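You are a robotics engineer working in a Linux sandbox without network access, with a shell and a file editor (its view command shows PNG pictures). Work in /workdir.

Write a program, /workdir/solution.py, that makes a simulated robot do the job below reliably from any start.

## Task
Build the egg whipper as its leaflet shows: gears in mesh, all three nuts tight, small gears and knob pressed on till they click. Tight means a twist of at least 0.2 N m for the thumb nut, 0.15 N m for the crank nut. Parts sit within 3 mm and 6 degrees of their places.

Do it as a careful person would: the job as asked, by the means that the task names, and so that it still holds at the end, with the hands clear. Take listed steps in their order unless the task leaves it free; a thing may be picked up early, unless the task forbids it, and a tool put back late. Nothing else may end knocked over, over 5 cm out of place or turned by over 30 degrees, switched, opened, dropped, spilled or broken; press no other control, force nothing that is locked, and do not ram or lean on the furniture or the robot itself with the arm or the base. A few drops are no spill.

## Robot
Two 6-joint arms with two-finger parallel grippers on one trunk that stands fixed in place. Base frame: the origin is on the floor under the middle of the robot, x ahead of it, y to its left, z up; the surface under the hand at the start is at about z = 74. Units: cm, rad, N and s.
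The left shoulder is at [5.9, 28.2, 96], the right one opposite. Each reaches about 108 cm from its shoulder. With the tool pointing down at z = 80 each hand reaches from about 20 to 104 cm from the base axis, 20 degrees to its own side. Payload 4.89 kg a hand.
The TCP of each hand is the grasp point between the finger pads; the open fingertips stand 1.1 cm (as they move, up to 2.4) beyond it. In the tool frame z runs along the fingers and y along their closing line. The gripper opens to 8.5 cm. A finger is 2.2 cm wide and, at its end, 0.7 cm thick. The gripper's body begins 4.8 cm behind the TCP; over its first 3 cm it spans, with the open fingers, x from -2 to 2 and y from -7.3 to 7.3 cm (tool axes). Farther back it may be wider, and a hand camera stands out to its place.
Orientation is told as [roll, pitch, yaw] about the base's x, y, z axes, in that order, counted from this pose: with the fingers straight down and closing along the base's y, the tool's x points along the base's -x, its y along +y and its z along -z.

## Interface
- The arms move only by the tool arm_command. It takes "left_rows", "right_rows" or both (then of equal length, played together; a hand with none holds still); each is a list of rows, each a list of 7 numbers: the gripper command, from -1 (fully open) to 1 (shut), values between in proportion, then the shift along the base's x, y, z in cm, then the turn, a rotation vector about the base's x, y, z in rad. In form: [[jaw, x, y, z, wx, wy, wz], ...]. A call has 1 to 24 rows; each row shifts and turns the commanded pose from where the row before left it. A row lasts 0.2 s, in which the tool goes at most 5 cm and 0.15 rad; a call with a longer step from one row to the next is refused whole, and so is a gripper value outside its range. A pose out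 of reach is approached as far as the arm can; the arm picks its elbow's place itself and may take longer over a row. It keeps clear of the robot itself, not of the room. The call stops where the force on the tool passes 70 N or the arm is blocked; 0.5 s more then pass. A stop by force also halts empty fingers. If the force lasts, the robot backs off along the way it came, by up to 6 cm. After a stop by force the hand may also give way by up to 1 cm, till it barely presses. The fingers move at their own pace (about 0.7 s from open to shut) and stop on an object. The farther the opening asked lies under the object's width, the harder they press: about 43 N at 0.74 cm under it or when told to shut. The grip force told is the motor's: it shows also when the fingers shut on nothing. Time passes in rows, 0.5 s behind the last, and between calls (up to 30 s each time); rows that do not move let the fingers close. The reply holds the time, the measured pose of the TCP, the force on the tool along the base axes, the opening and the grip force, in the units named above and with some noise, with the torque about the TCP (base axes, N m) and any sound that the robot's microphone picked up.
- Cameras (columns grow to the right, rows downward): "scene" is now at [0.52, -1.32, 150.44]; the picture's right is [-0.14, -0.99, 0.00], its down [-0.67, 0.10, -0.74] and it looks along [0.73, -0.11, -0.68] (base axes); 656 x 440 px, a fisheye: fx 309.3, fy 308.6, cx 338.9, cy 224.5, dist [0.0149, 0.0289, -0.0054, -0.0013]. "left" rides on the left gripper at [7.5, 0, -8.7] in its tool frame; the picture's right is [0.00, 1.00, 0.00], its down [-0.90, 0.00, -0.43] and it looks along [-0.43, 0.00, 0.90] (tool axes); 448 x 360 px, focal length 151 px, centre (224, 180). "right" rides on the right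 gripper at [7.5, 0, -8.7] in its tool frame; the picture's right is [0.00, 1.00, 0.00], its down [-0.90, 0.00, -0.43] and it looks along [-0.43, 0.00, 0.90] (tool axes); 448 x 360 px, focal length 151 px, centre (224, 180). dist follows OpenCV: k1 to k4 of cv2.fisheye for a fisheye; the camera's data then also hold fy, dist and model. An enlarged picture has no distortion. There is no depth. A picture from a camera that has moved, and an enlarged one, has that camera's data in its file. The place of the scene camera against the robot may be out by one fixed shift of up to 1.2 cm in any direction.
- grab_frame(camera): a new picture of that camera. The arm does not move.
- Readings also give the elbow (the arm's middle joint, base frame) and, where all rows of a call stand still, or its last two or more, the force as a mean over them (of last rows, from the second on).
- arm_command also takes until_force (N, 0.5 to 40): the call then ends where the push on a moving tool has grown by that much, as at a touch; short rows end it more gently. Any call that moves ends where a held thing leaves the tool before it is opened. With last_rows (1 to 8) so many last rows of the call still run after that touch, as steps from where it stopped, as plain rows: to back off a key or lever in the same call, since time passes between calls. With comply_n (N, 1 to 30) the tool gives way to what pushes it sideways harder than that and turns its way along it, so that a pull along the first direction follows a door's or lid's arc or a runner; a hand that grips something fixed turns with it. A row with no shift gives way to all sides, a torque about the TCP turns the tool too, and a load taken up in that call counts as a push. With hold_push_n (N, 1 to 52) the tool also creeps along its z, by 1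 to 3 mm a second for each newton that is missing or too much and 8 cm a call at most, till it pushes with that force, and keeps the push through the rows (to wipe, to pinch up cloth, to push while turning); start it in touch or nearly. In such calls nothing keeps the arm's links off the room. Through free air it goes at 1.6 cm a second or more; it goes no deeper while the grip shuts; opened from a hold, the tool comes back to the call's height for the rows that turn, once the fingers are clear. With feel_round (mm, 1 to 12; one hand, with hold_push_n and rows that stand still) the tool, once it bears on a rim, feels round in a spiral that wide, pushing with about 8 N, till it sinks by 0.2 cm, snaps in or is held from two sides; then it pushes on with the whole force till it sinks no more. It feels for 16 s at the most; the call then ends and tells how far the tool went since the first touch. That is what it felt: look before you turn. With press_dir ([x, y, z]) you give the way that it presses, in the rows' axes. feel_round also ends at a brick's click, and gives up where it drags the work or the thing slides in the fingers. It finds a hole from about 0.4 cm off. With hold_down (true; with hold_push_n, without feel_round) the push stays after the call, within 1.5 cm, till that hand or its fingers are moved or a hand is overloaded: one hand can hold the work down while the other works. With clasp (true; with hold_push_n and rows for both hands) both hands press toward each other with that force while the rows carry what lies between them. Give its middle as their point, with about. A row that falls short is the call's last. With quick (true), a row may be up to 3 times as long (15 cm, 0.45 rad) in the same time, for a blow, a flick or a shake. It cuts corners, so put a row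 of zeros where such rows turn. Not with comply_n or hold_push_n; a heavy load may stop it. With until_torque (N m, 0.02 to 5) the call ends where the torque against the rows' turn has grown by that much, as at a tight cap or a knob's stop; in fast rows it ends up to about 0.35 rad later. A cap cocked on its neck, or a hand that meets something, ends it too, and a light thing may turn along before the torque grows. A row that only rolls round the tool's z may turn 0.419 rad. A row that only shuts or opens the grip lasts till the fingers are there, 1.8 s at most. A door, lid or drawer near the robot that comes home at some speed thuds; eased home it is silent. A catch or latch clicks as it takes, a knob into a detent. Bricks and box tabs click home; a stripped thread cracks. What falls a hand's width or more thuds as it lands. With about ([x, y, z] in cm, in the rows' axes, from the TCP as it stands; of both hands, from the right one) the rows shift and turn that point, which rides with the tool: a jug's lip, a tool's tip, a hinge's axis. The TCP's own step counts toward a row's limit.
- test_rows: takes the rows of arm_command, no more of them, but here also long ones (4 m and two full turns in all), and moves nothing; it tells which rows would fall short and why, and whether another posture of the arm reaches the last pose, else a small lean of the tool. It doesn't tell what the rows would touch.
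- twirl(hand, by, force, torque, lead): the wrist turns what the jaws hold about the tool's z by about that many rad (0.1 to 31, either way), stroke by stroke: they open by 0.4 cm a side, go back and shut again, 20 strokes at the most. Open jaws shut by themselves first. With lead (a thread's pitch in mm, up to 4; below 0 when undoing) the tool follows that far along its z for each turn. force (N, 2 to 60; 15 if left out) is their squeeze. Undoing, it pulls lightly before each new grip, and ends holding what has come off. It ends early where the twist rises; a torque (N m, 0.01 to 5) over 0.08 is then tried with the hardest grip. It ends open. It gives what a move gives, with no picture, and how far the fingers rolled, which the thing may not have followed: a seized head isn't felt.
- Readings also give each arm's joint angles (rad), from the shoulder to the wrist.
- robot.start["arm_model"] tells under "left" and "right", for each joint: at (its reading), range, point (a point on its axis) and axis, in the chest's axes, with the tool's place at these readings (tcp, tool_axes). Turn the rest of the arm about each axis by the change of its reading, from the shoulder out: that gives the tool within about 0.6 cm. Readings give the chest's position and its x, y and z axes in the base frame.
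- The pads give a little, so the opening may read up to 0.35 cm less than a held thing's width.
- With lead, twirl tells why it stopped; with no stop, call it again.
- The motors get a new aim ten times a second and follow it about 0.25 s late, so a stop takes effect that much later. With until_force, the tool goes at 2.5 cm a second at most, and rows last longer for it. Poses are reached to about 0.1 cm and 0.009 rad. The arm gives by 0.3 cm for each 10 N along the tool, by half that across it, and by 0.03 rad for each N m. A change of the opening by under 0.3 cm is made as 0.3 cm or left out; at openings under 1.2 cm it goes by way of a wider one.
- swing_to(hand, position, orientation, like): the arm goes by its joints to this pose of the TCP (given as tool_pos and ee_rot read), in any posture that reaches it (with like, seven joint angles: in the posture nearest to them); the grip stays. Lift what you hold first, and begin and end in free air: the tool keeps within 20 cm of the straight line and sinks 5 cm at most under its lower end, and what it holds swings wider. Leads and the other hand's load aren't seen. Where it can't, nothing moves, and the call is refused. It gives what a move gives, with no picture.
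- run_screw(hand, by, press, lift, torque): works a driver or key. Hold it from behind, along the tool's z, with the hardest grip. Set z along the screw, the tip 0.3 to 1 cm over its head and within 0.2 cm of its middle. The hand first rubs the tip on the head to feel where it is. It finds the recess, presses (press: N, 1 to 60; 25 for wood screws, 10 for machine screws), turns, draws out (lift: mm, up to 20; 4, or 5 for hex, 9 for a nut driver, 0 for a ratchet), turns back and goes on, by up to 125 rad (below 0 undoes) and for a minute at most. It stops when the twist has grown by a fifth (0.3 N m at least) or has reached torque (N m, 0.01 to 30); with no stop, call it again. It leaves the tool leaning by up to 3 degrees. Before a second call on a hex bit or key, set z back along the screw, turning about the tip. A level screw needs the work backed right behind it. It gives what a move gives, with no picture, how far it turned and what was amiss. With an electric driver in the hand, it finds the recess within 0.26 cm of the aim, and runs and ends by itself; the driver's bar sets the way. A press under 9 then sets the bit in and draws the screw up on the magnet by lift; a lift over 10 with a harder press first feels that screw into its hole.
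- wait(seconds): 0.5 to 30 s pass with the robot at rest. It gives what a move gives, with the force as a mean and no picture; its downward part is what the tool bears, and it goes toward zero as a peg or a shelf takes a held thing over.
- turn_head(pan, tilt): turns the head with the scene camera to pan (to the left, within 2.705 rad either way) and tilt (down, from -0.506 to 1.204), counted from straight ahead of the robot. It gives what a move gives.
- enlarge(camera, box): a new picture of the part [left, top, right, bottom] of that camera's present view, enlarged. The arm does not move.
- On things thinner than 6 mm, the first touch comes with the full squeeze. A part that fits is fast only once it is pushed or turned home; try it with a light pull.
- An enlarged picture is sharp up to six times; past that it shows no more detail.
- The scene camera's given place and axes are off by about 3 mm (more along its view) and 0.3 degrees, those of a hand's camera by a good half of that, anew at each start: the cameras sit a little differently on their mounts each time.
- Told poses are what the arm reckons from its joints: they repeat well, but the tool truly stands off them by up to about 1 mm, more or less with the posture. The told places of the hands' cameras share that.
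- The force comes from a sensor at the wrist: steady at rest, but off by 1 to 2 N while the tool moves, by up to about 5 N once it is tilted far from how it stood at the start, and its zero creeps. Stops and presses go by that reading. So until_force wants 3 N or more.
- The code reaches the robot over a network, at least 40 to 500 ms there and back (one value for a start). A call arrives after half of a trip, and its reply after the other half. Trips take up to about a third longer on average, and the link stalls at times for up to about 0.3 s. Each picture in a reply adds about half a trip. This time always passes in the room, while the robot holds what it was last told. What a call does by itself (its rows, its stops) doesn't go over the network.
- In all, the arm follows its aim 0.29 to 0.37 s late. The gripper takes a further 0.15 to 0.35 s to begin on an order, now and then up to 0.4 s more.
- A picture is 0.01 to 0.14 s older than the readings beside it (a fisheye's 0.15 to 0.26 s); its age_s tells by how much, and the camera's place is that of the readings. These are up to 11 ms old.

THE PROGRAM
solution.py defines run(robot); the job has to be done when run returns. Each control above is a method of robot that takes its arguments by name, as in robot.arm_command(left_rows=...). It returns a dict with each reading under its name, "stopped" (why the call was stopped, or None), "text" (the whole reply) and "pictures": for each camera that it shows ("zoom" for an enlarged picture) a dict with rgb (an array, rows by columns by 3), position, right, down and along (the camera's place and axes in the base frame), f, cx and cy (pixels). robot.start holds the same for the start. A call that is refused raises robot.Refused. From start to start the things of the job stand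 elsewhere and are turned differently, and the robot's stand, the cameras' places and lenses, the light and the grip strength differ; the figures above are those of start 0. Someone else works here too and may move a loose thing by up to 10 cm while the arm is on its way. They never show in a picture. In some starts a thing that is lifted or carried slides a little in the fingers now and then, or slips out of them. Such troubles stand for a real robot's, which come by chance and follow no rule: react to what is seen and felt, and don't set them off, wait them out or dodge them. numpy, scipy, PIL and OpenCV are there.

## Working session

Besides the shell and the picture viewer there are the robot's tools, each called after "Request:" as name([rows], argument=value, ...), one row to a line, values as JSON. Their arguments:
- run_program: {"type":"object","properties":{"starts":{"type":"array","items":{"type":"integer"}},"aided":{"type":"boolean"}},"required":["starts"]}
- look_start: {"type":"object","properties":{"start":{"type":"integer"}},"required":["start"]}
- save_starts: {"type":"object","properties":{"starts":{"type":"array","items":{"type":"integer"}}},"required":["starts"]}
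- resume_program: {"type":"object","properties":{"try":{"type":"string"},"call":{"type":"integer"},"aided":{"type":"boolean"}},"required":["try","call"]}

Start 0 reads:
time: 0.0
left_tool_pos: [69.48, 28.35, 103.84]
left_ee_rot: [0.0, 0.0, 0.0]
left_contact_force: [0.0, 0.0, 0.0]
left_moment: [0.0, 0.0, 0.0]
left_opening: 8.51
left_gripper_force: 0.0
left_joint angles: [0.003, 0.363, 0.0, 1.405, 1.768, 1.571, 0.003]
left_elbow: [21.07, 41.2, 135.7]
right_tool_pos: [53.82, -27.48, 107.89]
right_ee_rot: [0.0, -0.002, 0.0]
right_contact_force: [0.0, 0.0, 0.0]
right_moment: [0.0, 0.0, 0.0]
right_opening: 8.51
right_gripper_force: 0.1
right_joint angles: [0.023, -0.014, 0.0, 1.749, 1.737, 1.571, 0.023]
right_elbow: [5.39, -41.3, 138.5]
chest position: [-0.0, -0.0, 96.0]
chest axes: [[1.0, 0.0, 0.0], [0.0, 1.0, 0.0], [0.0, 0.0, 1.0]]
head pan, tilt: [-0.145, 0.742]
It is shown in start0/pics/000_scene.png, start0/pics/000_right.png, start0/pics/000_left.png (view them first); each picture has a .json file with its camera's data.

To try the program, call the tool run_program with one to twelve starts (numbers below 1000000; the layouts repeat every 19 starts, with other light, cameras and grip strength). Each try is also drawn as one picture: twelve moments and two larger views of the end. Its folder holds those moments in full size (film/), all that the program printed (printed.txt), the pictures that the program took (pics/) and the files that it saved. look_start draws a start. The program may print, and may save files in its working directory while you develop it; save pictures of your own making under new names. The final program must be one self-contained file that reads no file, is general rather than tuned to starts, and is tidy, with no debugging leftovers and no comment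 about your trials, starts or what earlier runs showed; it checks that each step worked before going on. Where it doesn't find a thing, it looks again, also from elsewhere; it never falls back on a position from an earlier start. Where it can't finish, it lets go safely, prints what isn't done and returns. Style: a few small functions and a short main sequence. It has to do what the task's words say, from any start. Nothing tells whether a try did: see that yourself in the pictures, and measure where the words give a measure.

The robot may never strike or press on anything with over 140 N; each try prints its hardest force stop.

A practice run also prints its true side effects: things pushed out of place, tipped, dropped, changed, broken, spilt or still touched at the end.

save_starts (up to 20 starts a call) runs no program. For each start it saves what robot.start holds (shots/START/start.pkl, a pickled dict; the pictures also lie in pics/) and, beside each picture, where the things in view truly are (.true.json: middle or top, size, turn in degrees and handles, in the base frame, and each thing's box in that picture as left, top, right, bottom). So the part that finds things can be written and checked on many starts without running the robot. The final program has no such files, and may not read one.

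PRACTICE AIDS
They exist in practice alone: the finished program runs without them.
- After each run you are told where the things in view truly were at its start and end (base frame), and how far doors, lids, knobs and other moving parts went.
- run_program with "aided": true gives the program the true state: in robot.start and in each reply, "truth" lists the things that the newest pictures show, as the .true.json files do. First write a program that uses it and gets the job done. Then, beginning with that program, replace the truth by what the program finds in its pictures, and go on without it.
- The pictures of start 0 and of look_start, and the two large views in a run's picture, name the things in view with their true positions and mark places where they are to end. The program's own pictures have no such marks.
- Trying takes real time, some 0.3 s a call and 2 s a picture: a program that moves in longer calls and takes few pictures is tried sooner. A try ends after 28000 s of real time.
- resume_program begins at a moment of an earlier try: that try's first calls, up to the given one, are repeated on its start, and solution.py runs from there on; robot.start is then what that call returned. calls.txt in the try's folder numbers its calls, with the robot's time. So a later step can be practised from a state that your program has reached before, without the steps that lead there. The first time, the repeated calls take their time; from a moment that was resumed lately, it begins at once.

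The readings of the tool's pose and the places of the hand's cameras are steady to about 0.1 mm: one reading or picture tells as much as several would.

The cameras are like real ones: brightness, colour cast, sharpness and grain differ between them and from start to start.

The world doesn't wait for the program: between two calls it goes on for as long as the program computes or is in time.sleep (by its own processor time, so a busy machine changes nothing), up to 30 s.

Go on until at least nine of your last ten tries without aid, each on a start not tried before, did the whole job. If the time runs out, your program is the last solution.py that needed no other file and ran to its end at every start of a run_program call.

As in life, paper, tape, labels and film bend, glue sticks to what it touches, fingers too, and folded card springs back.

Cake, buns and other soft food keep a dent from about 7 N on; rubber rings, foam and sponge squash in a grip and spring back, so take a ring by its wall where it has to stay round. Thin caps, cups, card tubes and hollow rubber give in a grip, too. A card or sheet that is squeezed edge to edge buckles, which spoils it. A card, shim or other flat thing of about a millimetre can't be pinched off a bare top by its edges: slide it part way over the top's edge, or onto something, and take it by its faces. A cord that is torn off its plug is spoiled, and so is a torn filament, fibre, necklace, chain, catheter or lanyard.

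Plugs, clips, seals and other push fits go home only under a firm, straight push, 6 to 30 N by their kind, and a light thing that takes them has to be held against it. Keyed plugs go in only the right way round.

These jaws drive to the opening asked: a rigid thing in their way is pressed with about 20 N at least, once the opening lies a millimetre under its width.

```bash
cd /workdir; ls -laR . | head -50; cat start0/pics/*.json; nproc; free -g; python3 -V; pip list 2>/dev/null
```

```text
.:
total 16
drwxr-xr-x  4 agent agent 4096 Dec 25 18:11 .
drwxr-xr-x 22 root  root  4096 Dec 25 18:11 ..
drwxr-xr-x  2 agent agent 4096 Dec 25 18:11 pics
drwxr-xr-x  3 agent agent 4096 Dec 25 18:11 start0

./pics:
total 8
drwxr-xr-x 2 agent agent 4096 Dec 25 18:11 .
drwxr-xr-x 4 agent agent 4096 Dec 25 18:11 ..

./start0:
total 12
drwxr-xr-x 3 agent agent 4096 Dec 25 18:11 .
drwxr-xr-x 4 agent agent 4096 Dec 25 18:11 ..
drwxr-xr-x 2 agent agent 4096 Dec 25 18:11 pics

./start0/pics:
total 864
drwxr-xr-x 2 agent agent   4096 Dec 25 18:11 .
drwxr-xr-x 3 agent agent   4096 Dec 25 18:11 ..
-rw-r--r-- 1 agent agent    193 Jan  1  1970 000_left.json
-rw-r--r-- 1 agent agent 249992 Jan  1  1970 000_left.png
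-rw-r--r-- 1 agent agent    194 Jan  1  1970 000_right.json
-rw-r--r-- 1 agent agent 260749 Jan  1  1970 000_right.png
-rw-r--r-- 1 agent agent    270 Jan  1  1970 000_scene.json
-rw-r--r-- 1 agent agent 346364 Jan  1  1970 000_scene.png
{"position": [61.96, 28.32, 112.51], "right": [-0.0002, 1.0, 0.0002], "down": [0.9018, 0.0001, 0.4322], "along": [0.4322, 0.0004, -0.9018], "f": 151.3, "cx": 224.0, "cy": 180.0, "age_s": 0.018}{"position": [46.38, -27.49, 116.55], "right": [-0.0011, 1.0, 0.0013], "down": [0.9013, 0.0004, 0.4333], "along": [0.4333, 0.0016, -0.9013], "f": 151.3, "cx": 224.0, "cy": 180.0, "age_s": 0.027}{"position": [0.52, -1.32, 150.44], "right": [-0.1435, -0.9896, 0.0], "down": [-0.669, 0.097, -0.7369], "along": [0.7293, -0.1058, -0.676], "f": 309.3, "cx": 338.9, "cy": 224.5, "fy": 308.6, "dist": [0.0149, 0.0289, -0.0054, -0.0013], "model": "fisheye", "age_s": 0.191}2
               total        used        free      shared  buff/cache   available
Mem:               3           0           3           0           0           3
Swap:              0           0           0
Python 3.13.15
```

View /workdir/start0/pics/000_scene.png

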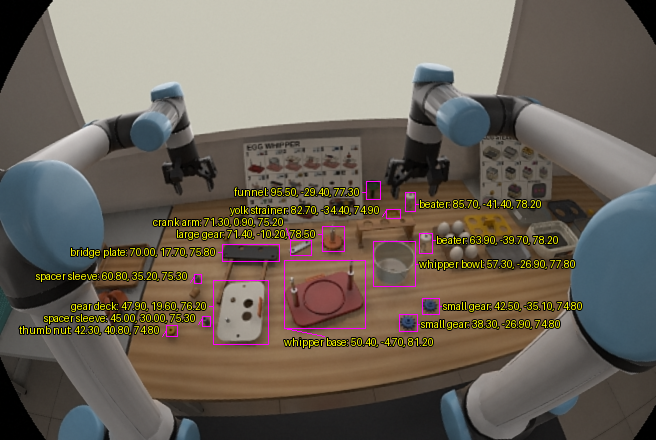

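View /workdir/start0/pics/000_right.png

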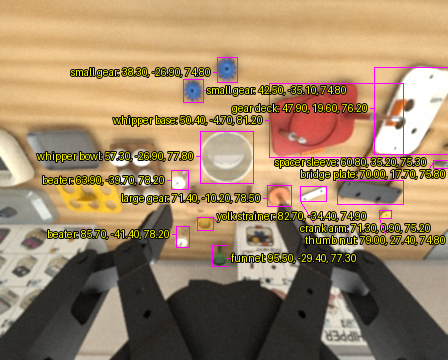

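View /workdir/start0/pics/000_left.png

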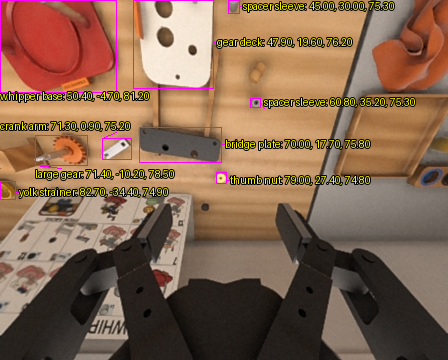

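Request:
save_starts(starts=[0,1,2,3,4,5,6,7,8,9,10,11,12,13,14,15,16,17,18])

```text
shots/0: start.pkl, pics/000_scene.true.json, pics/000_right.true.json, pics/000_left.true.json
shots/1: start.pkl, pics/000_scene.true.json, pics/000_right.true.json, pics/000_left.true.json
shots/2: start.pkl, pics/000_scene.true.json, pics/000_right.true.json, pics/000_left.true.json
shots/3: start.pkl, pics/000_scene.true.json, pics/000_right.true.json, pics/000_left.true.json
shots/4: start.pkl, pics/000_scene.true.json, pics/000_right.true.json, pics/000_left.true.json
shots/5: start.pkl, pics/000_scene.true.json, pics/000_right.true.json, pics/000_left.true.json
shots/6: start.pkl, pics/000_scene.true.json, pics/000_right.true.json, pics/000_left.true.json
shots/7: start.pkl, pics/000_scene.true.json, pics/000_right.true.json, pics/000_left.true.json
shots/8: start.pkl, pics/000_scene.true.json, pics/000_right.true.json, pics/000_left.true.json
shots/9: start.pkl, pics/000_scene.true.json, pics/000_right.true.json, pics/000_left.true.json
shots/10: start.pkl, pics/000_scene.true.json, pics/000_right.true.json, pics/000_left.true.json
shots/11: start.pkl, pics/000_scene.true.json, pics/000_right.true.json, pics/000_left.true.json
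shots/12: start.pkl, pics/000_scene.true.json, pics/000_right.true.json, pics/000_left.true.json
shots/13: start.pkl, pics/000_scene.true.json, pics/000_right.true.json, pics/000_left.true.json
shots/14: start.pkl, pics/000_scene.true.json, pics/000_right.true.json, pics/000_left.true.json
shots/15: start.pkl, pics/000_scene.true.json, pics/000_right.true.json, pics/000_left.true.json
shots/16: start.pkl, pics/000_scene.true.json, pics/000_right.true.json, pics/000_left.true.json
shots/17: start.pkl, pics/000_scene.true.json, pics/000_right.true.json, pics/000_left.true.json
shots/18: start.pkl, pics/000_scene.true.json, pics/000_right.true.json, pics/000_left.true.json
```

Request:
look_start(start=1)

```text
time: 0.0
left_tool_pos: [52.02, 20.71, 106.34]
left_ee_rot: [0.0, 0.002, -0.002]
left_contact_force: [0.0, 0.0, 0.0]
left_moment: [0.0, 0.0, 0.0]
left_opening: 8.53
left_gripper_force: 0.0
left_joint angles: [0.166, 0.014, 0.0, 1.763, 1.775, 1.571, 0.164]
left_elbow: [6.39, 41.22, 138.51]
right_tool_pos: [55.91, -34.55, 109.04]
right_ee_rot: [0.002, -0.002, 0.0]
right_contact_force: [0.0, 0.0, 0.0]
right_moment: [0.0, 0.0, 0.0]
right_opening: 8.53
right_gripper_force: 0.0
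right_joint angles: [-0.122, -0.007, 0.0, 1.712, 1.707, 1.569, -0.122]
right_elbow: [5.81, -41.31, 138.51]
chest position: [-0.0, 0.01, 96.0]
chest axes: [[1.0, 0.0004, 0.0], [-0.0004, 1.0, 0.0], [0.0, 0.0, 1.0]]
head pan, tilt: [0.108, 1.009]
pictures: runs/002_start1/pics/000_scene.png, runs/002_start1/pics/000_right.png, runs/002_start1/pics/000_left.png
```

```bash
cd /workdir; cat shots/0/pics/000_scene.true.json; echo; ls -R shots/0 runs; python3 -c "
import pickle
d=pickle.load(open('shots/0/start.pkl','rb'))
for k,v in d.items():
    if k!='pictures': print(k,':',v)
for k,v in d['pictures'].items(): print(k,{a:(b if a!='rgb' else b.shape) for a,b in v.items()})
"; python3 -c "
import cv2,scipy,numpy,PIL; print(cv2.__version__,scipy.__version__,numpy.__version__,PIL.__version__)"; python3 -c "help('modules')" | tail -80; which gcc g++ cc
```

```text
{"time_s": 0.0, "things": [{"name": "whipper base", "centre": [50.4, -4.7, 81.2], "size": [21.0, 15.6, 14.4], "yaw": 104.0, "tilt": 0, "foot_top_z": [74.0, 88.4], "box": [284, 260, 365, 328]}, {"name": "whipper bowl", "centre": [57.3, -26.9, 77.8], "size": [12.5, 12.5, 7.6], "yaw": -71.0, "tilt": 0, "foot_top_z": [74.0, 81.5], "box": [373, 241, 415, 286]}, {"name": "gear deck", "centre": [47.9, 19.6, 76.2], "size": [19.4, 13.2, 2.5], "yaw": -4.0, "tilt": 6, "foot_top_z": [73.9, 78.6], "box": [213, 280, 268, 344]}, {"name": "bridge plate", "centre": [70.0, 17.7, 75.8], "size": [19.4, 5.8, 0.8], "yaw": -100.0, "tilt": 0, "foot_top_z": [75.4, 76.2], "box": [222, 244, 279, 261]}, {"name": "beater", "centre": [85.7, -41.4, 78.2], "size": [3.6, 3.6, 8.5], "yaw": 165.0, "tilt": 0, "foot_top_z": [74.0, 82.5], "box": [405, 192, 415, 211]}, {"name": "beater", "centre": [63.9, -39.7, 78.2], "size": [3.6, 3.6, 8.5], "yaw": 174.0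, "tilt": 0, "foot_top_z": [74.0, 82.5], "box": [419, 233, 432, 253]}, {"name": "large gear", "centre": [71.4, -10.2, 78.5], "size": [7.6, 7.6, 9.0], "yaw": 31.0, "tilt": 0, "foot_top_z": [74.0, 83.1], "box": [322, 226, 344, 251]}, {"name": "spacer sleeve", "centre": [60.8, 35.2, 75.3], "size": [1.8, 1.8, 2.7], "yaw": -49.0, "tilt": 0, "foot_top_z": [74.0, 76.7], "box": [194, 274, 201, 283]}, {"name": "spacer sleeve", "centre": [45.0, 30.0, 75.3], "size": [1.8, 1.8, 2.7], "yaw": -47.0, "tilt": 0, "foot_top_z": [74.0, 76.7], "box": [202, 316, 210, 326]}, {"name": "crank arm", "centre": [71.3, 0.9, 75.2], "size": [7.5, 2.0, 2.4], "yaw": -61.0, "tilt": 0, "foot_top_z": [74.0, 76.4], "box": [290, 240, 311, 255]}, {"name": "funnel", "centre": [95.5, -29.4, 77.3], "size": [5.4, 5.4, 6.6], "yaw": -68.0, "tilt": 0, "foot_top_z": [74.0, 80.6], "box": [366, 181, 380, 199]}, {"name": "yolk strainer", "centre": [82.7, -34.4, 74.9], "size": [5.4, 5.4, 1.8], "yaw": 80.0, "tilt": 0, "foot_top_z": [74.0, 75.8], "box": [386, 209, 400, 218]}, {"name": "small gear", "centre": [38.3, -26.9, 74.8], "size": [4.8, 4.8, 1.6], "yaw": -76.0, "tilt": 0, "foot_top_z": [74.0, 75.6], "box": [399, 314, 417, 331]}, {"name": "small gear", "centre": [42.5, -35.1, 74.8], "size": [4.8, 4.8, 1.6], "yaw": 21.0, "tilt": 0, "foot_top_z": [74.0, 75.6], "box": [422, 298, 439, 314]}, {"name": "thumb nut", "centre": [79.0, 27.4, 74.8], "size": [2.8, 2.8, 1.5], "yaw": -52.0, "tilt": 0, "foot_top_z": [74.0, 75.5]}, {"name": "thumb nut", "centre": [42.3, 40.8, 74.8], "size": [2.8, 2.8, 1.5], "yaw": 52.0, "tilt": 0, "foot_top_z": [74.0, 75.5], "box": [166, 325, 177, 336]}]}
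runs:
002_start1

runs/002_start1:
pics

runs/002_start1/pics:
000_left.json
000_left.png
000_right.json
000_right.png
000_scene.json
000_scene.png

shots/0:
pics
start.pkl

shots/0/pics:
000_left.json
000_left.png
000_left.true.json
000_right.json
000_right.png
000_right.true.json
000_scene.json
000_scene.png
000_scene.true.json
stopped : None
text : time: 0.0
left_tool_pos: [69.48, 28.35, 103.84]
left_ee_rot: [0.0, 0.0, 0.0]
left_contact_force: [0.0, 0.0, 0.0]
left_moment: [0.0, 0.0, 0.0]
left_opening: 8.51
left_gripper_force: 0.0
left_joint angles: [0.003, 0.363, 0.0, 1.405, 1.768, 1.571, 0.003]
left_elbow: [21.07, 41.2, 135.7]
right_tool_pos: [53.82, -27.48, 107.89]
right_ee_rot: [0.0, -0.002, 0.0]
right_contact_force: [0.0, 0.0, 0.0]
right_moment: [0.0, 0.0, 0.0]
right_opening: 8.51
right_gripper_force: 0.1
right_joint angles: [0.023, -0.014, 0.0, 1.749, 1.737, 1.571, 0.023]
right_elbow: [5.39, -41.3, 138.5]
chest position: [-0.0, -0.0, 96.0]
chest axes: [[1.0, 0.0, 0.0], [0.0, 1.0, 0.0], [0.0, 0.0, 1.0]]
head pan, tilt: [-0.145, 0.742]
time : 0.0
left_tool_pos : [69.48, 28.35, 103.84]
left_ee_rot : [0.0, 0.0, 0.0]
left_contact_force : [0.0, 0.0, 0.0]
left_moment : [0.0, 0.0, 0.0]
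left_opening : 8.51
left_gripper_force : 0.0
left_joint angles : [0.003, 0.363, 0.0, 1.405, 1.768, 1.571, 0.003]
left_elbow : [21.07, 41.2, 135.7]
right_tool_pos : [53.82, -27.48, 107.89]
right_ee_rot : [0.0, -0.002, 0.0]
right_contact_force : [0.0, 0.0, 0.0]
right_moment : [0.0, 0.0, 0.0]
right_opening : 8.51
right_gripper_force : 0.1
right_joint angles : [0.023, -0.014, 0.0, 1.749, 1.737, 1.571, 0.023]
right_elbow : [5.39, -41.3, 138.5]
chest position : [-0.0, -0.0, 96.0]
chest axes : [[1.0, 0.0, 0.0], [0.0, 1.0, 0.0], [0.0, 0.0, 1.0]]
head pan, tilt : [-0.145, 0.742]
arm_model : {'left': {'at': [0.00384, 0.3632, 0.0, 1.40499, 1.76819, 1.57062, 0.00401], 'range': [[-2.96706, 2.96706], [-1.65806, 1.95477], [0.0, 0.0], [0.03491, 2.86234], [-1.15192, 4.76475], [-2.96706, 2.96706], [-3.05433, 3.05433]], 'point': [[6.0, 42.0, 0.0], [5.95, 28.2, 0.0], [5.95, 28.2, 0.0], [21.09, 41.24, 39.73], [59.53, 41.1, 32.04], [59.48, 28.4, 32.04], [69.48, 28.36, 22.04]], 'axis': [[0.0, 0.0, -1.0], [0.0038, 1.0, 0.0], [0.0, 0.0, 0.0], [0.0038, 1.0, 0.0], [-0.0038, -1.0, 0.0], [1.0, -0.0038, 0.0], [0.0, 0.0002, 1.0]], 'slides': [False, False, False, False, False, False, False], 'tcp': [69.48, 28.36, 7.84], 'tool_axes': [[-1.0, -0.0003, 0.0], [-0.0003, 1.0, -0.0002], [0.0, -0.0002, -1.0]]}, 'right': {'at': [0.02321, -0.01361, 0.0, 1.74847, 1.73625, 1.57027, 0.02234], 'range': [[-2.96706, 2.96706], [-1.65806, 1.95477], [0.0, 0.0], [0.03491, 2.86234], [-1.15192, 4.76475], [-2.96706, 2.96706], [-3.05433, 3.05433]], 'point': [[6.0, -42.0, 0.0], [5.68, -28.2, 0.0], [5.68, -28.2, 0.0], [5.41, -41.31, 42.5], [44.07, -40.42, 36.09], [43.77, -27.72, 36.09], [53.78, -27.49, 26.1]], 'axis': [[0.0, 0.0, 1.0], [-0.0231, 0.9997, 0.0], [0.0, 0.0, 0.0], [-0.0231, 0.9997, 0.0], [0.0231, -0.9997, 0.0], [-0.9997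, -0.0231, -0.0013], [0.0013, 0.0005, -1.0]], 'slides': [False, False, False, False, False, False, False], 'tcp': [53.8, -27.48, 11.9], 'tool_axes': [[-1.0, -0.0008, -0.0013], [-0.0008, 1.0, 0.0005], [0.0013, 0.0005, -1.0]]}}
scene {'position': array([  0.52,  -1.32, 150.44]), 'right': array([-0.1435, -0.9896,  0.    ]), 'down': array([-0.669 ,  0.097 , -0.7369]), 'along': array([ 0.7293, -0.1058, -0.676 ]), 'f': 309.3, 'cx': 338.9, 'cy': 224.5, 'fy': 308.6, 'dist': array([ 0.0149,  0.0289, -0.0054, -0.0013]), 'model': 'fisheye', 'age_s': 0.191, 'rgb': (440, 656, 3)}
right {'position': array([ 46.38, -27.49, 116.55]), 'right': array([-0.0011,  1.    ,  0.0013]), 'down': array([9.013e-01, 4.000e-04, 4.333e-01]), 'along': array([ 0.4333,  0.0016, -0.9013]), 'f': 151.3, 'cx': 224.0, 'cy': 180.0, 'age_s': 0.027, 'rgb': (360, 448, 3)}
left {'position': array([ 61.96,  28.32, 112.51]), 'right': array([-2.e-04,  1.e+00,  2.e-04]), 'down': array([9.018e-01, 1.000e-04, 4.322e-01]), 'along': array([ 4.322e-01,  4.000e-04, -9.018e-01]), 'f': 151.3, 'cx': 224.0, 'cy': 180.0, 'age_s': 0.018, 'rgb': (360, 448, 3)}
4.12.0 1.16.1 2.3.5 12.3.0
__future__          _string             fileinput           resource
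__hello__           _strptime           fnmatch             rlcompleter
__phello__          _struct             fractions           robot_link
_abc                _suggestions        fsspec              runpy
_aix_support        _symtable           ftplib              sched
_android_support    _sysconfig          functools           scipy
_apple_support      _sysconfigdata__linux_x86_64-linux-gnu gc                  secrets
_ast                _testbuffer         genericpath         select
_asyncio            _testcapi           getopt              selectors
_bisect             _testclinic         getpass             shelve
_blake2             _testclinic_limited gettext             shlex
_bz2                _testexternalinspection glfw                shutil
_codecs             _testimportmultiple glob                signal
_codecs_cn          _testinternalcapi   graphlib            site
_codecs_hk          _testlimitedcapi    grp                 smtplib
_codecs_iso2022     _testmultiphase     gzip                socket
_codecs_jp          _testsinglephase    hashlib             socketserver
_codecs_kr          _thread             heapq               sqlite3
_codecs_tw          _threading_local    hmac                sre_compile
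_collections        _tokenize           html                sre_constants
_collections_abc    _tracemalloc        http                sre_parse
_colorize           _typing             idlelib             ssl
_compat_pickle      _uuid               imaplib             stat
_compression        _warnings           importlib           statistics
_contextvars        _weakref            importlib_resources string
_csv                _weakrefset         inspect             stringprep
_ctypes             _xxtestfuzz         io                  struct
_ctypes_test        _zoneinfo           ipaddress           subprocess
_curses             abc                 itertools           symtable
_curses_panel       absl                json                sys
_datetime           antigravity         keyword             sysconfig
_dbm                argparse            linecache           syslog
_decimal            array               locale              tabnanny
_elementtree        ast                 logging             tarfile
_functools          asyncio             lzma                tempfile
_gdbm               atexit              mailbox             termios
_hashlib            base64              marshal             test
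_heapq              bdb                 math                textwrap
_imp                binascii            mimetypes           this
_interpchannels     bisect              mmap                threading
_interpqueues       builtins            modulefinder        time
_interpreters       bz2                 mujoco              timeit
_io                 cProfile            multiprocessing     tkinter
_ios_support        calendar            netrc               token
_json               cmath               ntpath              tokenize
_locale             cmd                 nturl2path          tomllib
_lsprof             code                numbers             trace
_lzma               codecs              numpy               traceback
_markupbase         codeop              opcode              tracemalloc
_md5                collections         operator            tty
_multibytecodec     colorsys            optparse            turtle
_multiprocessing    compileall          os                  turtledemo
_opcode             concurrent          pathlib             types
_opcode_metadata    configparser        pdb                 typing
_operator           contextlib          pickle              typing_extensions
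_osx_support        contextvars         pickletools         unicodedata
_pickle             copy                pkgutil             unittest
_posixshmem         copyreg             platform            urllib
_posixsubprocess    csv                 plistlib            uuid
_py_abc             ctypes              poplib              venv
_pydatetime         curses              posix               warnings
_pydecimal          cv2                 posixpath           wave
_pyio               dataclasses         pprint              weakref
_pylong             datetime            profile             webbrowser
_pyrepl             dbm                 pstats              wsgiref
_queue              decimal             pty                 xml
_random             difflib             pwd                 xmlrpc
_sha1               dis                 py_compile          xxlimited
_sha2               doctest             pyclbr              xxlimited_35
_sha3               email               pydoc               xxsubtype
_signal             encodings           pydoc_data          zipapp
_sitebuiltins       ensurepip           pyexpat             zipfile
_socket             enum                queue               zipimport
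_sqlite3            errno               quopri              zipp
_sre                etils               random              zlib
_ssl                faulthandler        re                  zoneinfo

Enter any module name to get more help.  Or, type "modules spam" to search
for modules whose name or summary contain the string "spam".
which: no gcc in (/usr/local/sbin:/usr/local/bin:/usr/sbin:/usr/bin:/sbin:/bin)
which: no g++ in (/usr/local/sbin:/usr/local/bin:/usr/sbin:/usr/bin:/sbin:/bin)
which: no cc in (/usr/local/sbin:/usr/local/bin:/usr/sbin:/usr/bin:/sbin:/bin)
```

View /workdir/runs/002_start1/pics/000_scene.png

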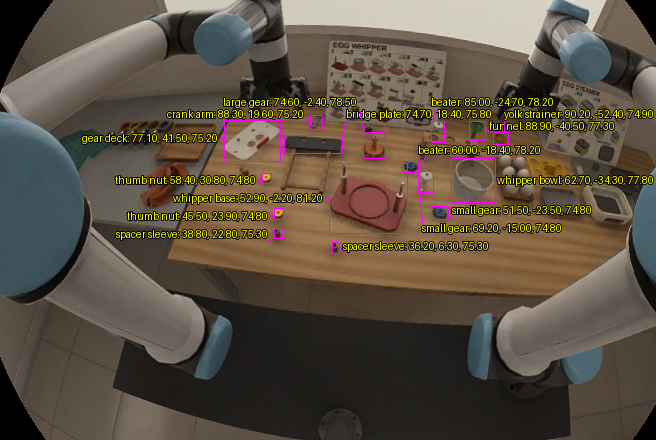

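```bash
cd /workdir; cat > solution.py <<'E'
import numpy as np
from PIL import Image
def run(robot):
    def z(name,box,cam='scene'):
        r=robot.enlarge(camera=cam,box=box)
        p=r['pictures']['zoom']
        print(name,{k:(v if k!='rgb' else v.shape) for k,v in p.items()})
        print(r['text'])
        Image.fromarray(p['rgb']).save(name+'.png')
    print(robot.start.get('truth'))
    z('leaf',[240,130,368,220])
    z('leafa',[240,130,305,180])
    z('leafb',[300,130,365,180])
    z('leafc',[240,165,305,215])
    z('leafd',[300,165,365,215])
    z('p1',[160,240,280,350])
    z('p2',[270,215,390,335])
    z('p3',[350,175,450,290])
    z('p4',[380,280,450,340])
E
```

```text
(no output)
```

Request:
run_program(starts=[0], aided=true)

```text
start 0: the program ran to its end; ended at 4 s after 9 calls; force stops 0; side effects: none; picture: runs/003_start0/film.png
truly, at the start (base frame, cm): whipper base middle [50.4, -4.7, 81.2], turned 104.0 degrees; whipper bowl middle [57.3, -26.9, 77.8], turned -71.0 degrees; gear deck middle [47.9, 19.6, 76.2], turned -4.0 degrees; bridge plate middle [70.0, 17.7, 75.8], turned -100.0 degrees; beater middle [85.7, -41.4, 78.2], turned 165.0 degrees; beater middle [63.9, -39.7, 78.2], turned 174.0 degrees; large gear middle [71.4, -10.2, 78.5], turned 31.0 degrees; spacer sleeve middle [60.8, 35.2, 75.3], turned -49.0 degrees; spacer sleeve middle [45.0, 30.0, 75.3], turned -47.0 degrees; crank arm middle [71.3, 0.9, 75.2], turned -61.0 degrees; funnel middle [95.5, -29.4, 77.3], turned -68.0 degrees; yolk strainer middle [82.7, -34.4, 74.9], turned 80.0 degrees; small gear middle [38.3, -26.9, 74.8], turned -76.0 degrees; small gear middle [42.5, -35.1, 74.8], turned 21.0 degrees; thumb nut middle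 [79.0, 27.4, 74.8], turned -52.0 degrees; thumb nut middle [42.3, 40.8, 74.8], turned 52.0 degrees
truly, at the end (base frame, cm): whipper base middle [50.4, -4.7, 81.2], turned 104.0 degrees; whipper bowl middle [57.3, -26.9, 77.8], turned -71.0 degrees; gear deck middle [47.9, 19.6, 76.2], turned -4.0 degrees; bridge plate middle [70.0, 17.7, 75.8], turned -100.0 degrees; beater middle [85.7, -41.4, 78.2], turned 165.0 degrees; beater middle [63.9, -39.7, 78.2], turned 174.0 degrees; large gear middle [71.4, -10.2, 78.5], turned 31.0 degrees; spacer sleeve middle [60.8, 35.2, 75.3], turned -49.0 degrees; spacer sleeve middle [45.0, 30.0, 75.3], turned -47.0 degrees; crank arm middle [71.3, 0.9, 75.2], turned -61.0 degrees; funnel middle [95.5, -29.4, 77.3], turned -68.0 degrees; yolk strainer middle [82.7, -34.4, 74.9], turned 80.0 degrees; small gear middle [38.3, -26.9, 74.8], turned -76.0 degrees; small gear middle [42.5, -35.1, 74.8], turned 21.0 degrees; thumb nut middle [79.0, 27.4, 74.8], turned -52.0 degrees; thumb nut middle [42.3, 40.8, 74.8], turned 52.0 degrees
mes; it has an f, cx and cy of its own
leafa {'position': array([  0.52,  -1.32, 150.44]), 'right': array([-0.1435, -0.9896,  0.    ]), 'down': array([-0.669 ,  0.097 , -0.7369]), 'along': array([ 0.7293, -0.1058, -0.676 ]), 'f': 2447.2, 'cx': 880.5, 'cy': 905.7, 'age_s': 0.191, 'rgb': (656, 656, 3)}
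7.91 times; it has an f, cx and cy of its own
leafb {'position': array([  0.52,  -1.32, 150.44]), 'right': array([-0.1435, -0.9896,  0.    ]), 'down': array([-0.669 ,  0.097 , -0.7369]), 'along': array([ 0.7293, -0.1058, -0.676 ]), 'f': 2447.2, 'cx': 380.9, 'cy': 893.6, 'age_s': 0.201, 'rgb': (656, 656, 3)}
7.91 times; it has an f, cx and cy of its own
leafc {'position': array([  0.52,  -1.32, 150.44]), 'right': array([-0.1435, -0.9896,  0.    ]), 'down': array([-0.669 ,  0.097 , -0.7369]), 'along': array([ 0.7293, -0.1058, -0.676 ]), 'f': 2447.2, 'cx': 871.8, 'cy': 612.1, 'age_s': 0.187, 'rgb': (656, 656, 3)}
7.91 times; it has an f, cx and cy of its own
leafd {'position': array([  0.52,  -1.32, 150.44]), 'right': array([-0.1435, -0.9896,  0.    ]), 'down': array([-0.669 ,  0.097 , -0.7369]), 'along': array([ 0.7293, -0.1058, -0.676 ]), 'f': 2447.2, 'cx': 379.2, 'cy': 605.5, 'age_s': 0.198, 'rgb': (656, 656, 3)}
7.91 times; it has an f, cx and cy of its own
p1 {'position': array([  0.52,  -1.32, 150.44]), 'right': array([-0.1435, -0.9896,  0.    ]), 'down': array([-0.669 ,  0.097 , -0.7369]), 'along': array([ 0.7293, -0.1058, -0.676 ]), 'f': 1331.2, 'cx': 912.8, 'cy': -26.9, 'age_s': 0.204, 'rgb': (656, 656, 3)}
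4.30 times; it has an f, cx and cy of its own
p2 {'position': array([  0.52,  -1.32, 150.44]), 'right': array([-0.1435, -0.9896,  0.    ]), 'down': array([-0.669 ,  0.097 , -0.7369]), 'along': array([ 0.7293, -0.1058, -0.676 ]), 'f': 1597.7, 'cx': 377.5, 'cy': 49.8, 'age_s': 0.194, 'rgb': (656, 656, 3)}
5.17 times; it has an f, cx and cy of its own
p3 {'position': array([  0.52,  -1.32, 150.44]), 'right': array([-0.1435, -0.9896,  0.    ]), 'down': array([-0.669 ,  0.097 , -0.7369]), 'along': array([ 0.7293, -0.1058, -0.676 ]), 'f': 1668.6, 'cx': -19.2, 'cy': 280.9, 'age_s': 0.204, 'rgb': (656, 656, 3)}
5.39 times; it has an f, cx and cy of its own
p4 {'position': array([  0.52,  -1.32, 150.44]), 'right': array([-0.1435, -0.9896,  0.    ]), 'down': array([-0.669 ,  0.097 , -0.7369]), 'along': array([ 0.7293, -0.1058, -0.676 ]), 'f': 2447.2, 'cx': -317.2, 'cy': -395.9, 'age_s': 0.188, 'rgb': (656, 656, 3)}
7.91 times; it has an f, cx and cy of its own
```

```bash
cd /workdir; ls -R runs/003_start0; ls; head -c 1500 runs/003_start0/printed.txt; cat runs/003_start0/calls.txt
```

```text
runs/003_start0:
calls.txt
film
film.png
leaf.png
leafa.png
leafb.png
leafc.png
leafd.png
p1.png
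p2.png
p3.png
p4.png
pics
printed.txt
solution.py

runs/003_start0/film:
00_0s.png
01_0s.png
02_0s.png
03_0s.png
04_0s.png
05_0s.png
06_4s.png
07_4s.png
08_4s.png
09_4s.png
10_4s.png
11_4s.png

runs/003_start0/pics:
000_left.json
000_left.png
000_right.json
000_right.png
000_scene.json
000_scene.png
001_zoom.json
001_zoom.png
002_zoom.json
002_zoom.png
003_zoom.json
003_zoom.png
004_zoom.json
004_zoom.png
005_zoom.json
005_zoom.png
006_zoom.json
006_zoom.png
007_zoom.json
007_zoom.png
008_zoom.json
008_zoom.png
009_zoom.json
009_zoom.png
pics
runs
shots
solution.py
start0
[{'name': 'whipper base', 'centre': [50.4, -4.7, 81.2], 'size': [21.0, 15.6, 14.4], 'yaw': 104.0, 'tilt': 0, 'foot_top_z': [74.0, 88.4]}, {'name': 'whipper bowl', 'centre': [57.3, -26.9, 77.8], 'size': [12.5, 12.5, 7.6], 'yaw': -71.0, 'tilt': 0, 'foot_top_z': [74.0, 81.5]}, {'name': 'gear deck', 'centre': [47.9, 19.6, 76.2], 'size': [19.4, 13.2, 2.5], 'yaw': -4.0, 'tilt': 6, 'foot_top_z': [73.9, 78.6]}, {'name': 'bridge plate', 'centre': [70.0, 17.7, 75.8], 'size': [19.4, 5.8, 0.8], 'yaw': -100.0, 'tilt': 0, 'foot_top_z': [75.4, 76.2]}, {'name': 'beater', 'centre': [85.7, -41.4, 78.2], 'size': [3.6, 3.6, 8.5], 'yaw': 165.0, 'tilt': 0, 'foot_top_z': [74.0, 82.5]}, {'name': 'beater', 'centre': [63.9, -39.7, 78.2], 'size': [3.6, 3.6, 8.5], 'yaw': 174.0, 'tilt': 0, 'foot_top_z': [74.0, 82.5]}, {'name': 'large gear', 'centre': [71.4, -10.2, 78.5], 'size': [7.6, 7.6, 9.0], 'yaw': 31.0, 'tilt': 0, 'foot_top_z': [74.0, 83.1]}, {'name': 'spacer sleeve', 'centre': [60.8, 35.2, 75.3], 'size': [1.8, 1.8, 2.7], 'yaw': -49.0, 'tilt': 0, 'foot_top_z': [74.0, 76.7]}, {'name': 'spacer sleeve', 'centre': [45.0, 30.0, 75.3], 'size': [1.8, 1.8, 2.7], 'yaw': -47.0, 'tilt': 0, 'foot_top_z': [74.0, 76.7]}, {'name': 'crank arm',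 'centre': [71.3, 0.9, 75.2], 'size': [7.5, 2.0, 2.4], 'yaw': -61.0, 'tilt': 0, 'foot_top_z': [74.0, 76.4]}, {'name': 'funnel', 'centre': [95.5, -29.4, 77.3], 'size': [5.4, 5.4, 6.6], 'yaw': -68.0, 'tilt': 0, 'foot_top_z': [74.0, 80.6]}, {'name': 'yolk strainer', 'centre': [81 0.1 s enlarge
2 0.6 s enlarge
3 1.1 s enlarge
4 1.6 s enlarge
5 2.1 s enlarge
6 2.7 s enlarge
7 3.2 s enlarge
8 3.7 s enlarge
9 4.2 s enlarge
```

View /workdir/runs/003_start0/film.png

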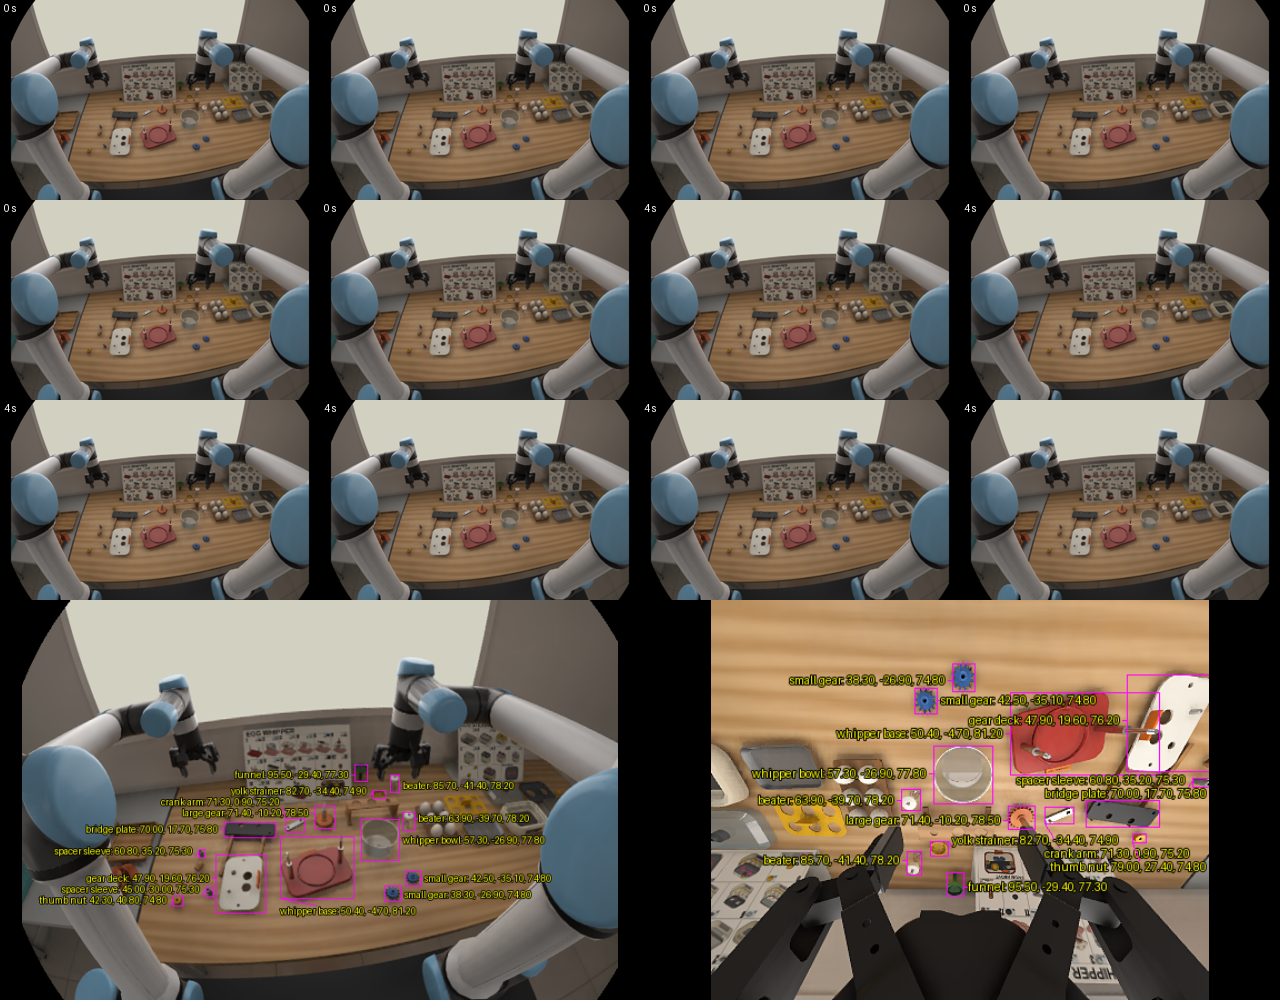

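View /workdir/runs/003_start0/leaf.png

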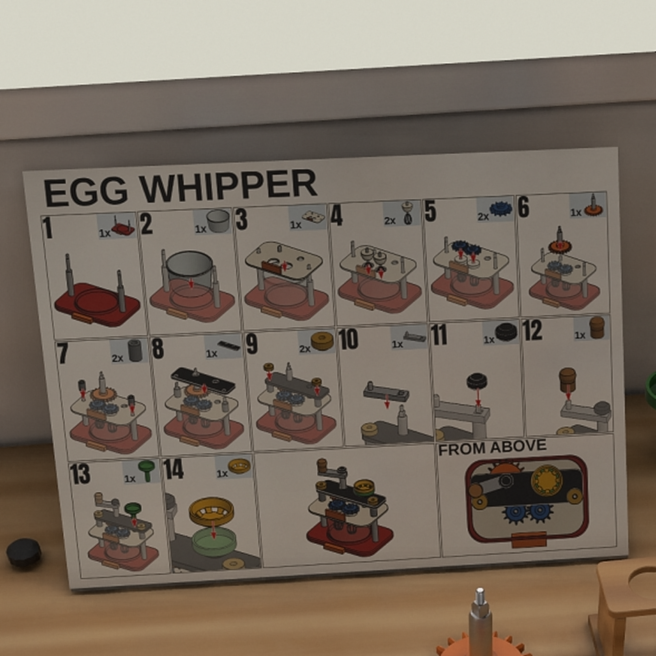

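View /workdir/runs/003_start0/leafa.png

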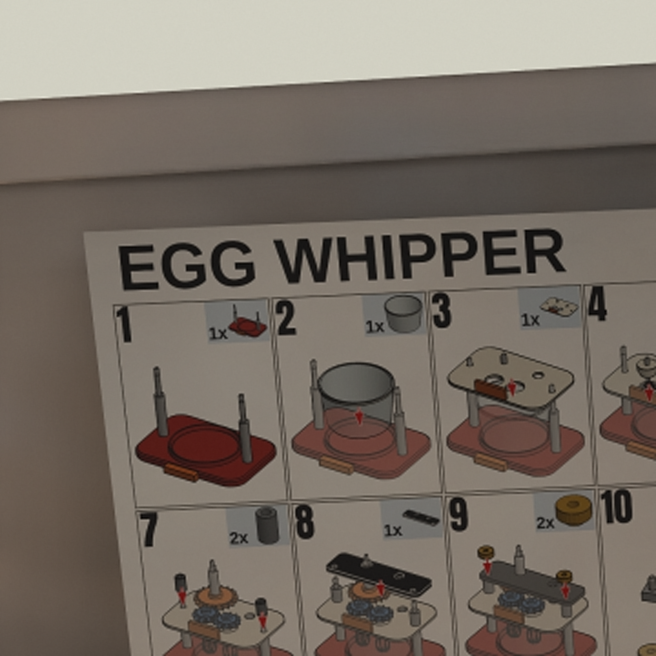

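```bash
cd /workdir/runs/003_start0; python3 -c "
from PIL import Image
ims=[Image.open(f'p{i}.png') for i in (1,2,3,4)]
o=Image.new('RGB',(1312,1312))
for i,m in enumerate(ims): o.paste(m,((i%2)*656,(i//2)*656))
o.save('/tmp/a.png')"
```

```text
(no output)
```

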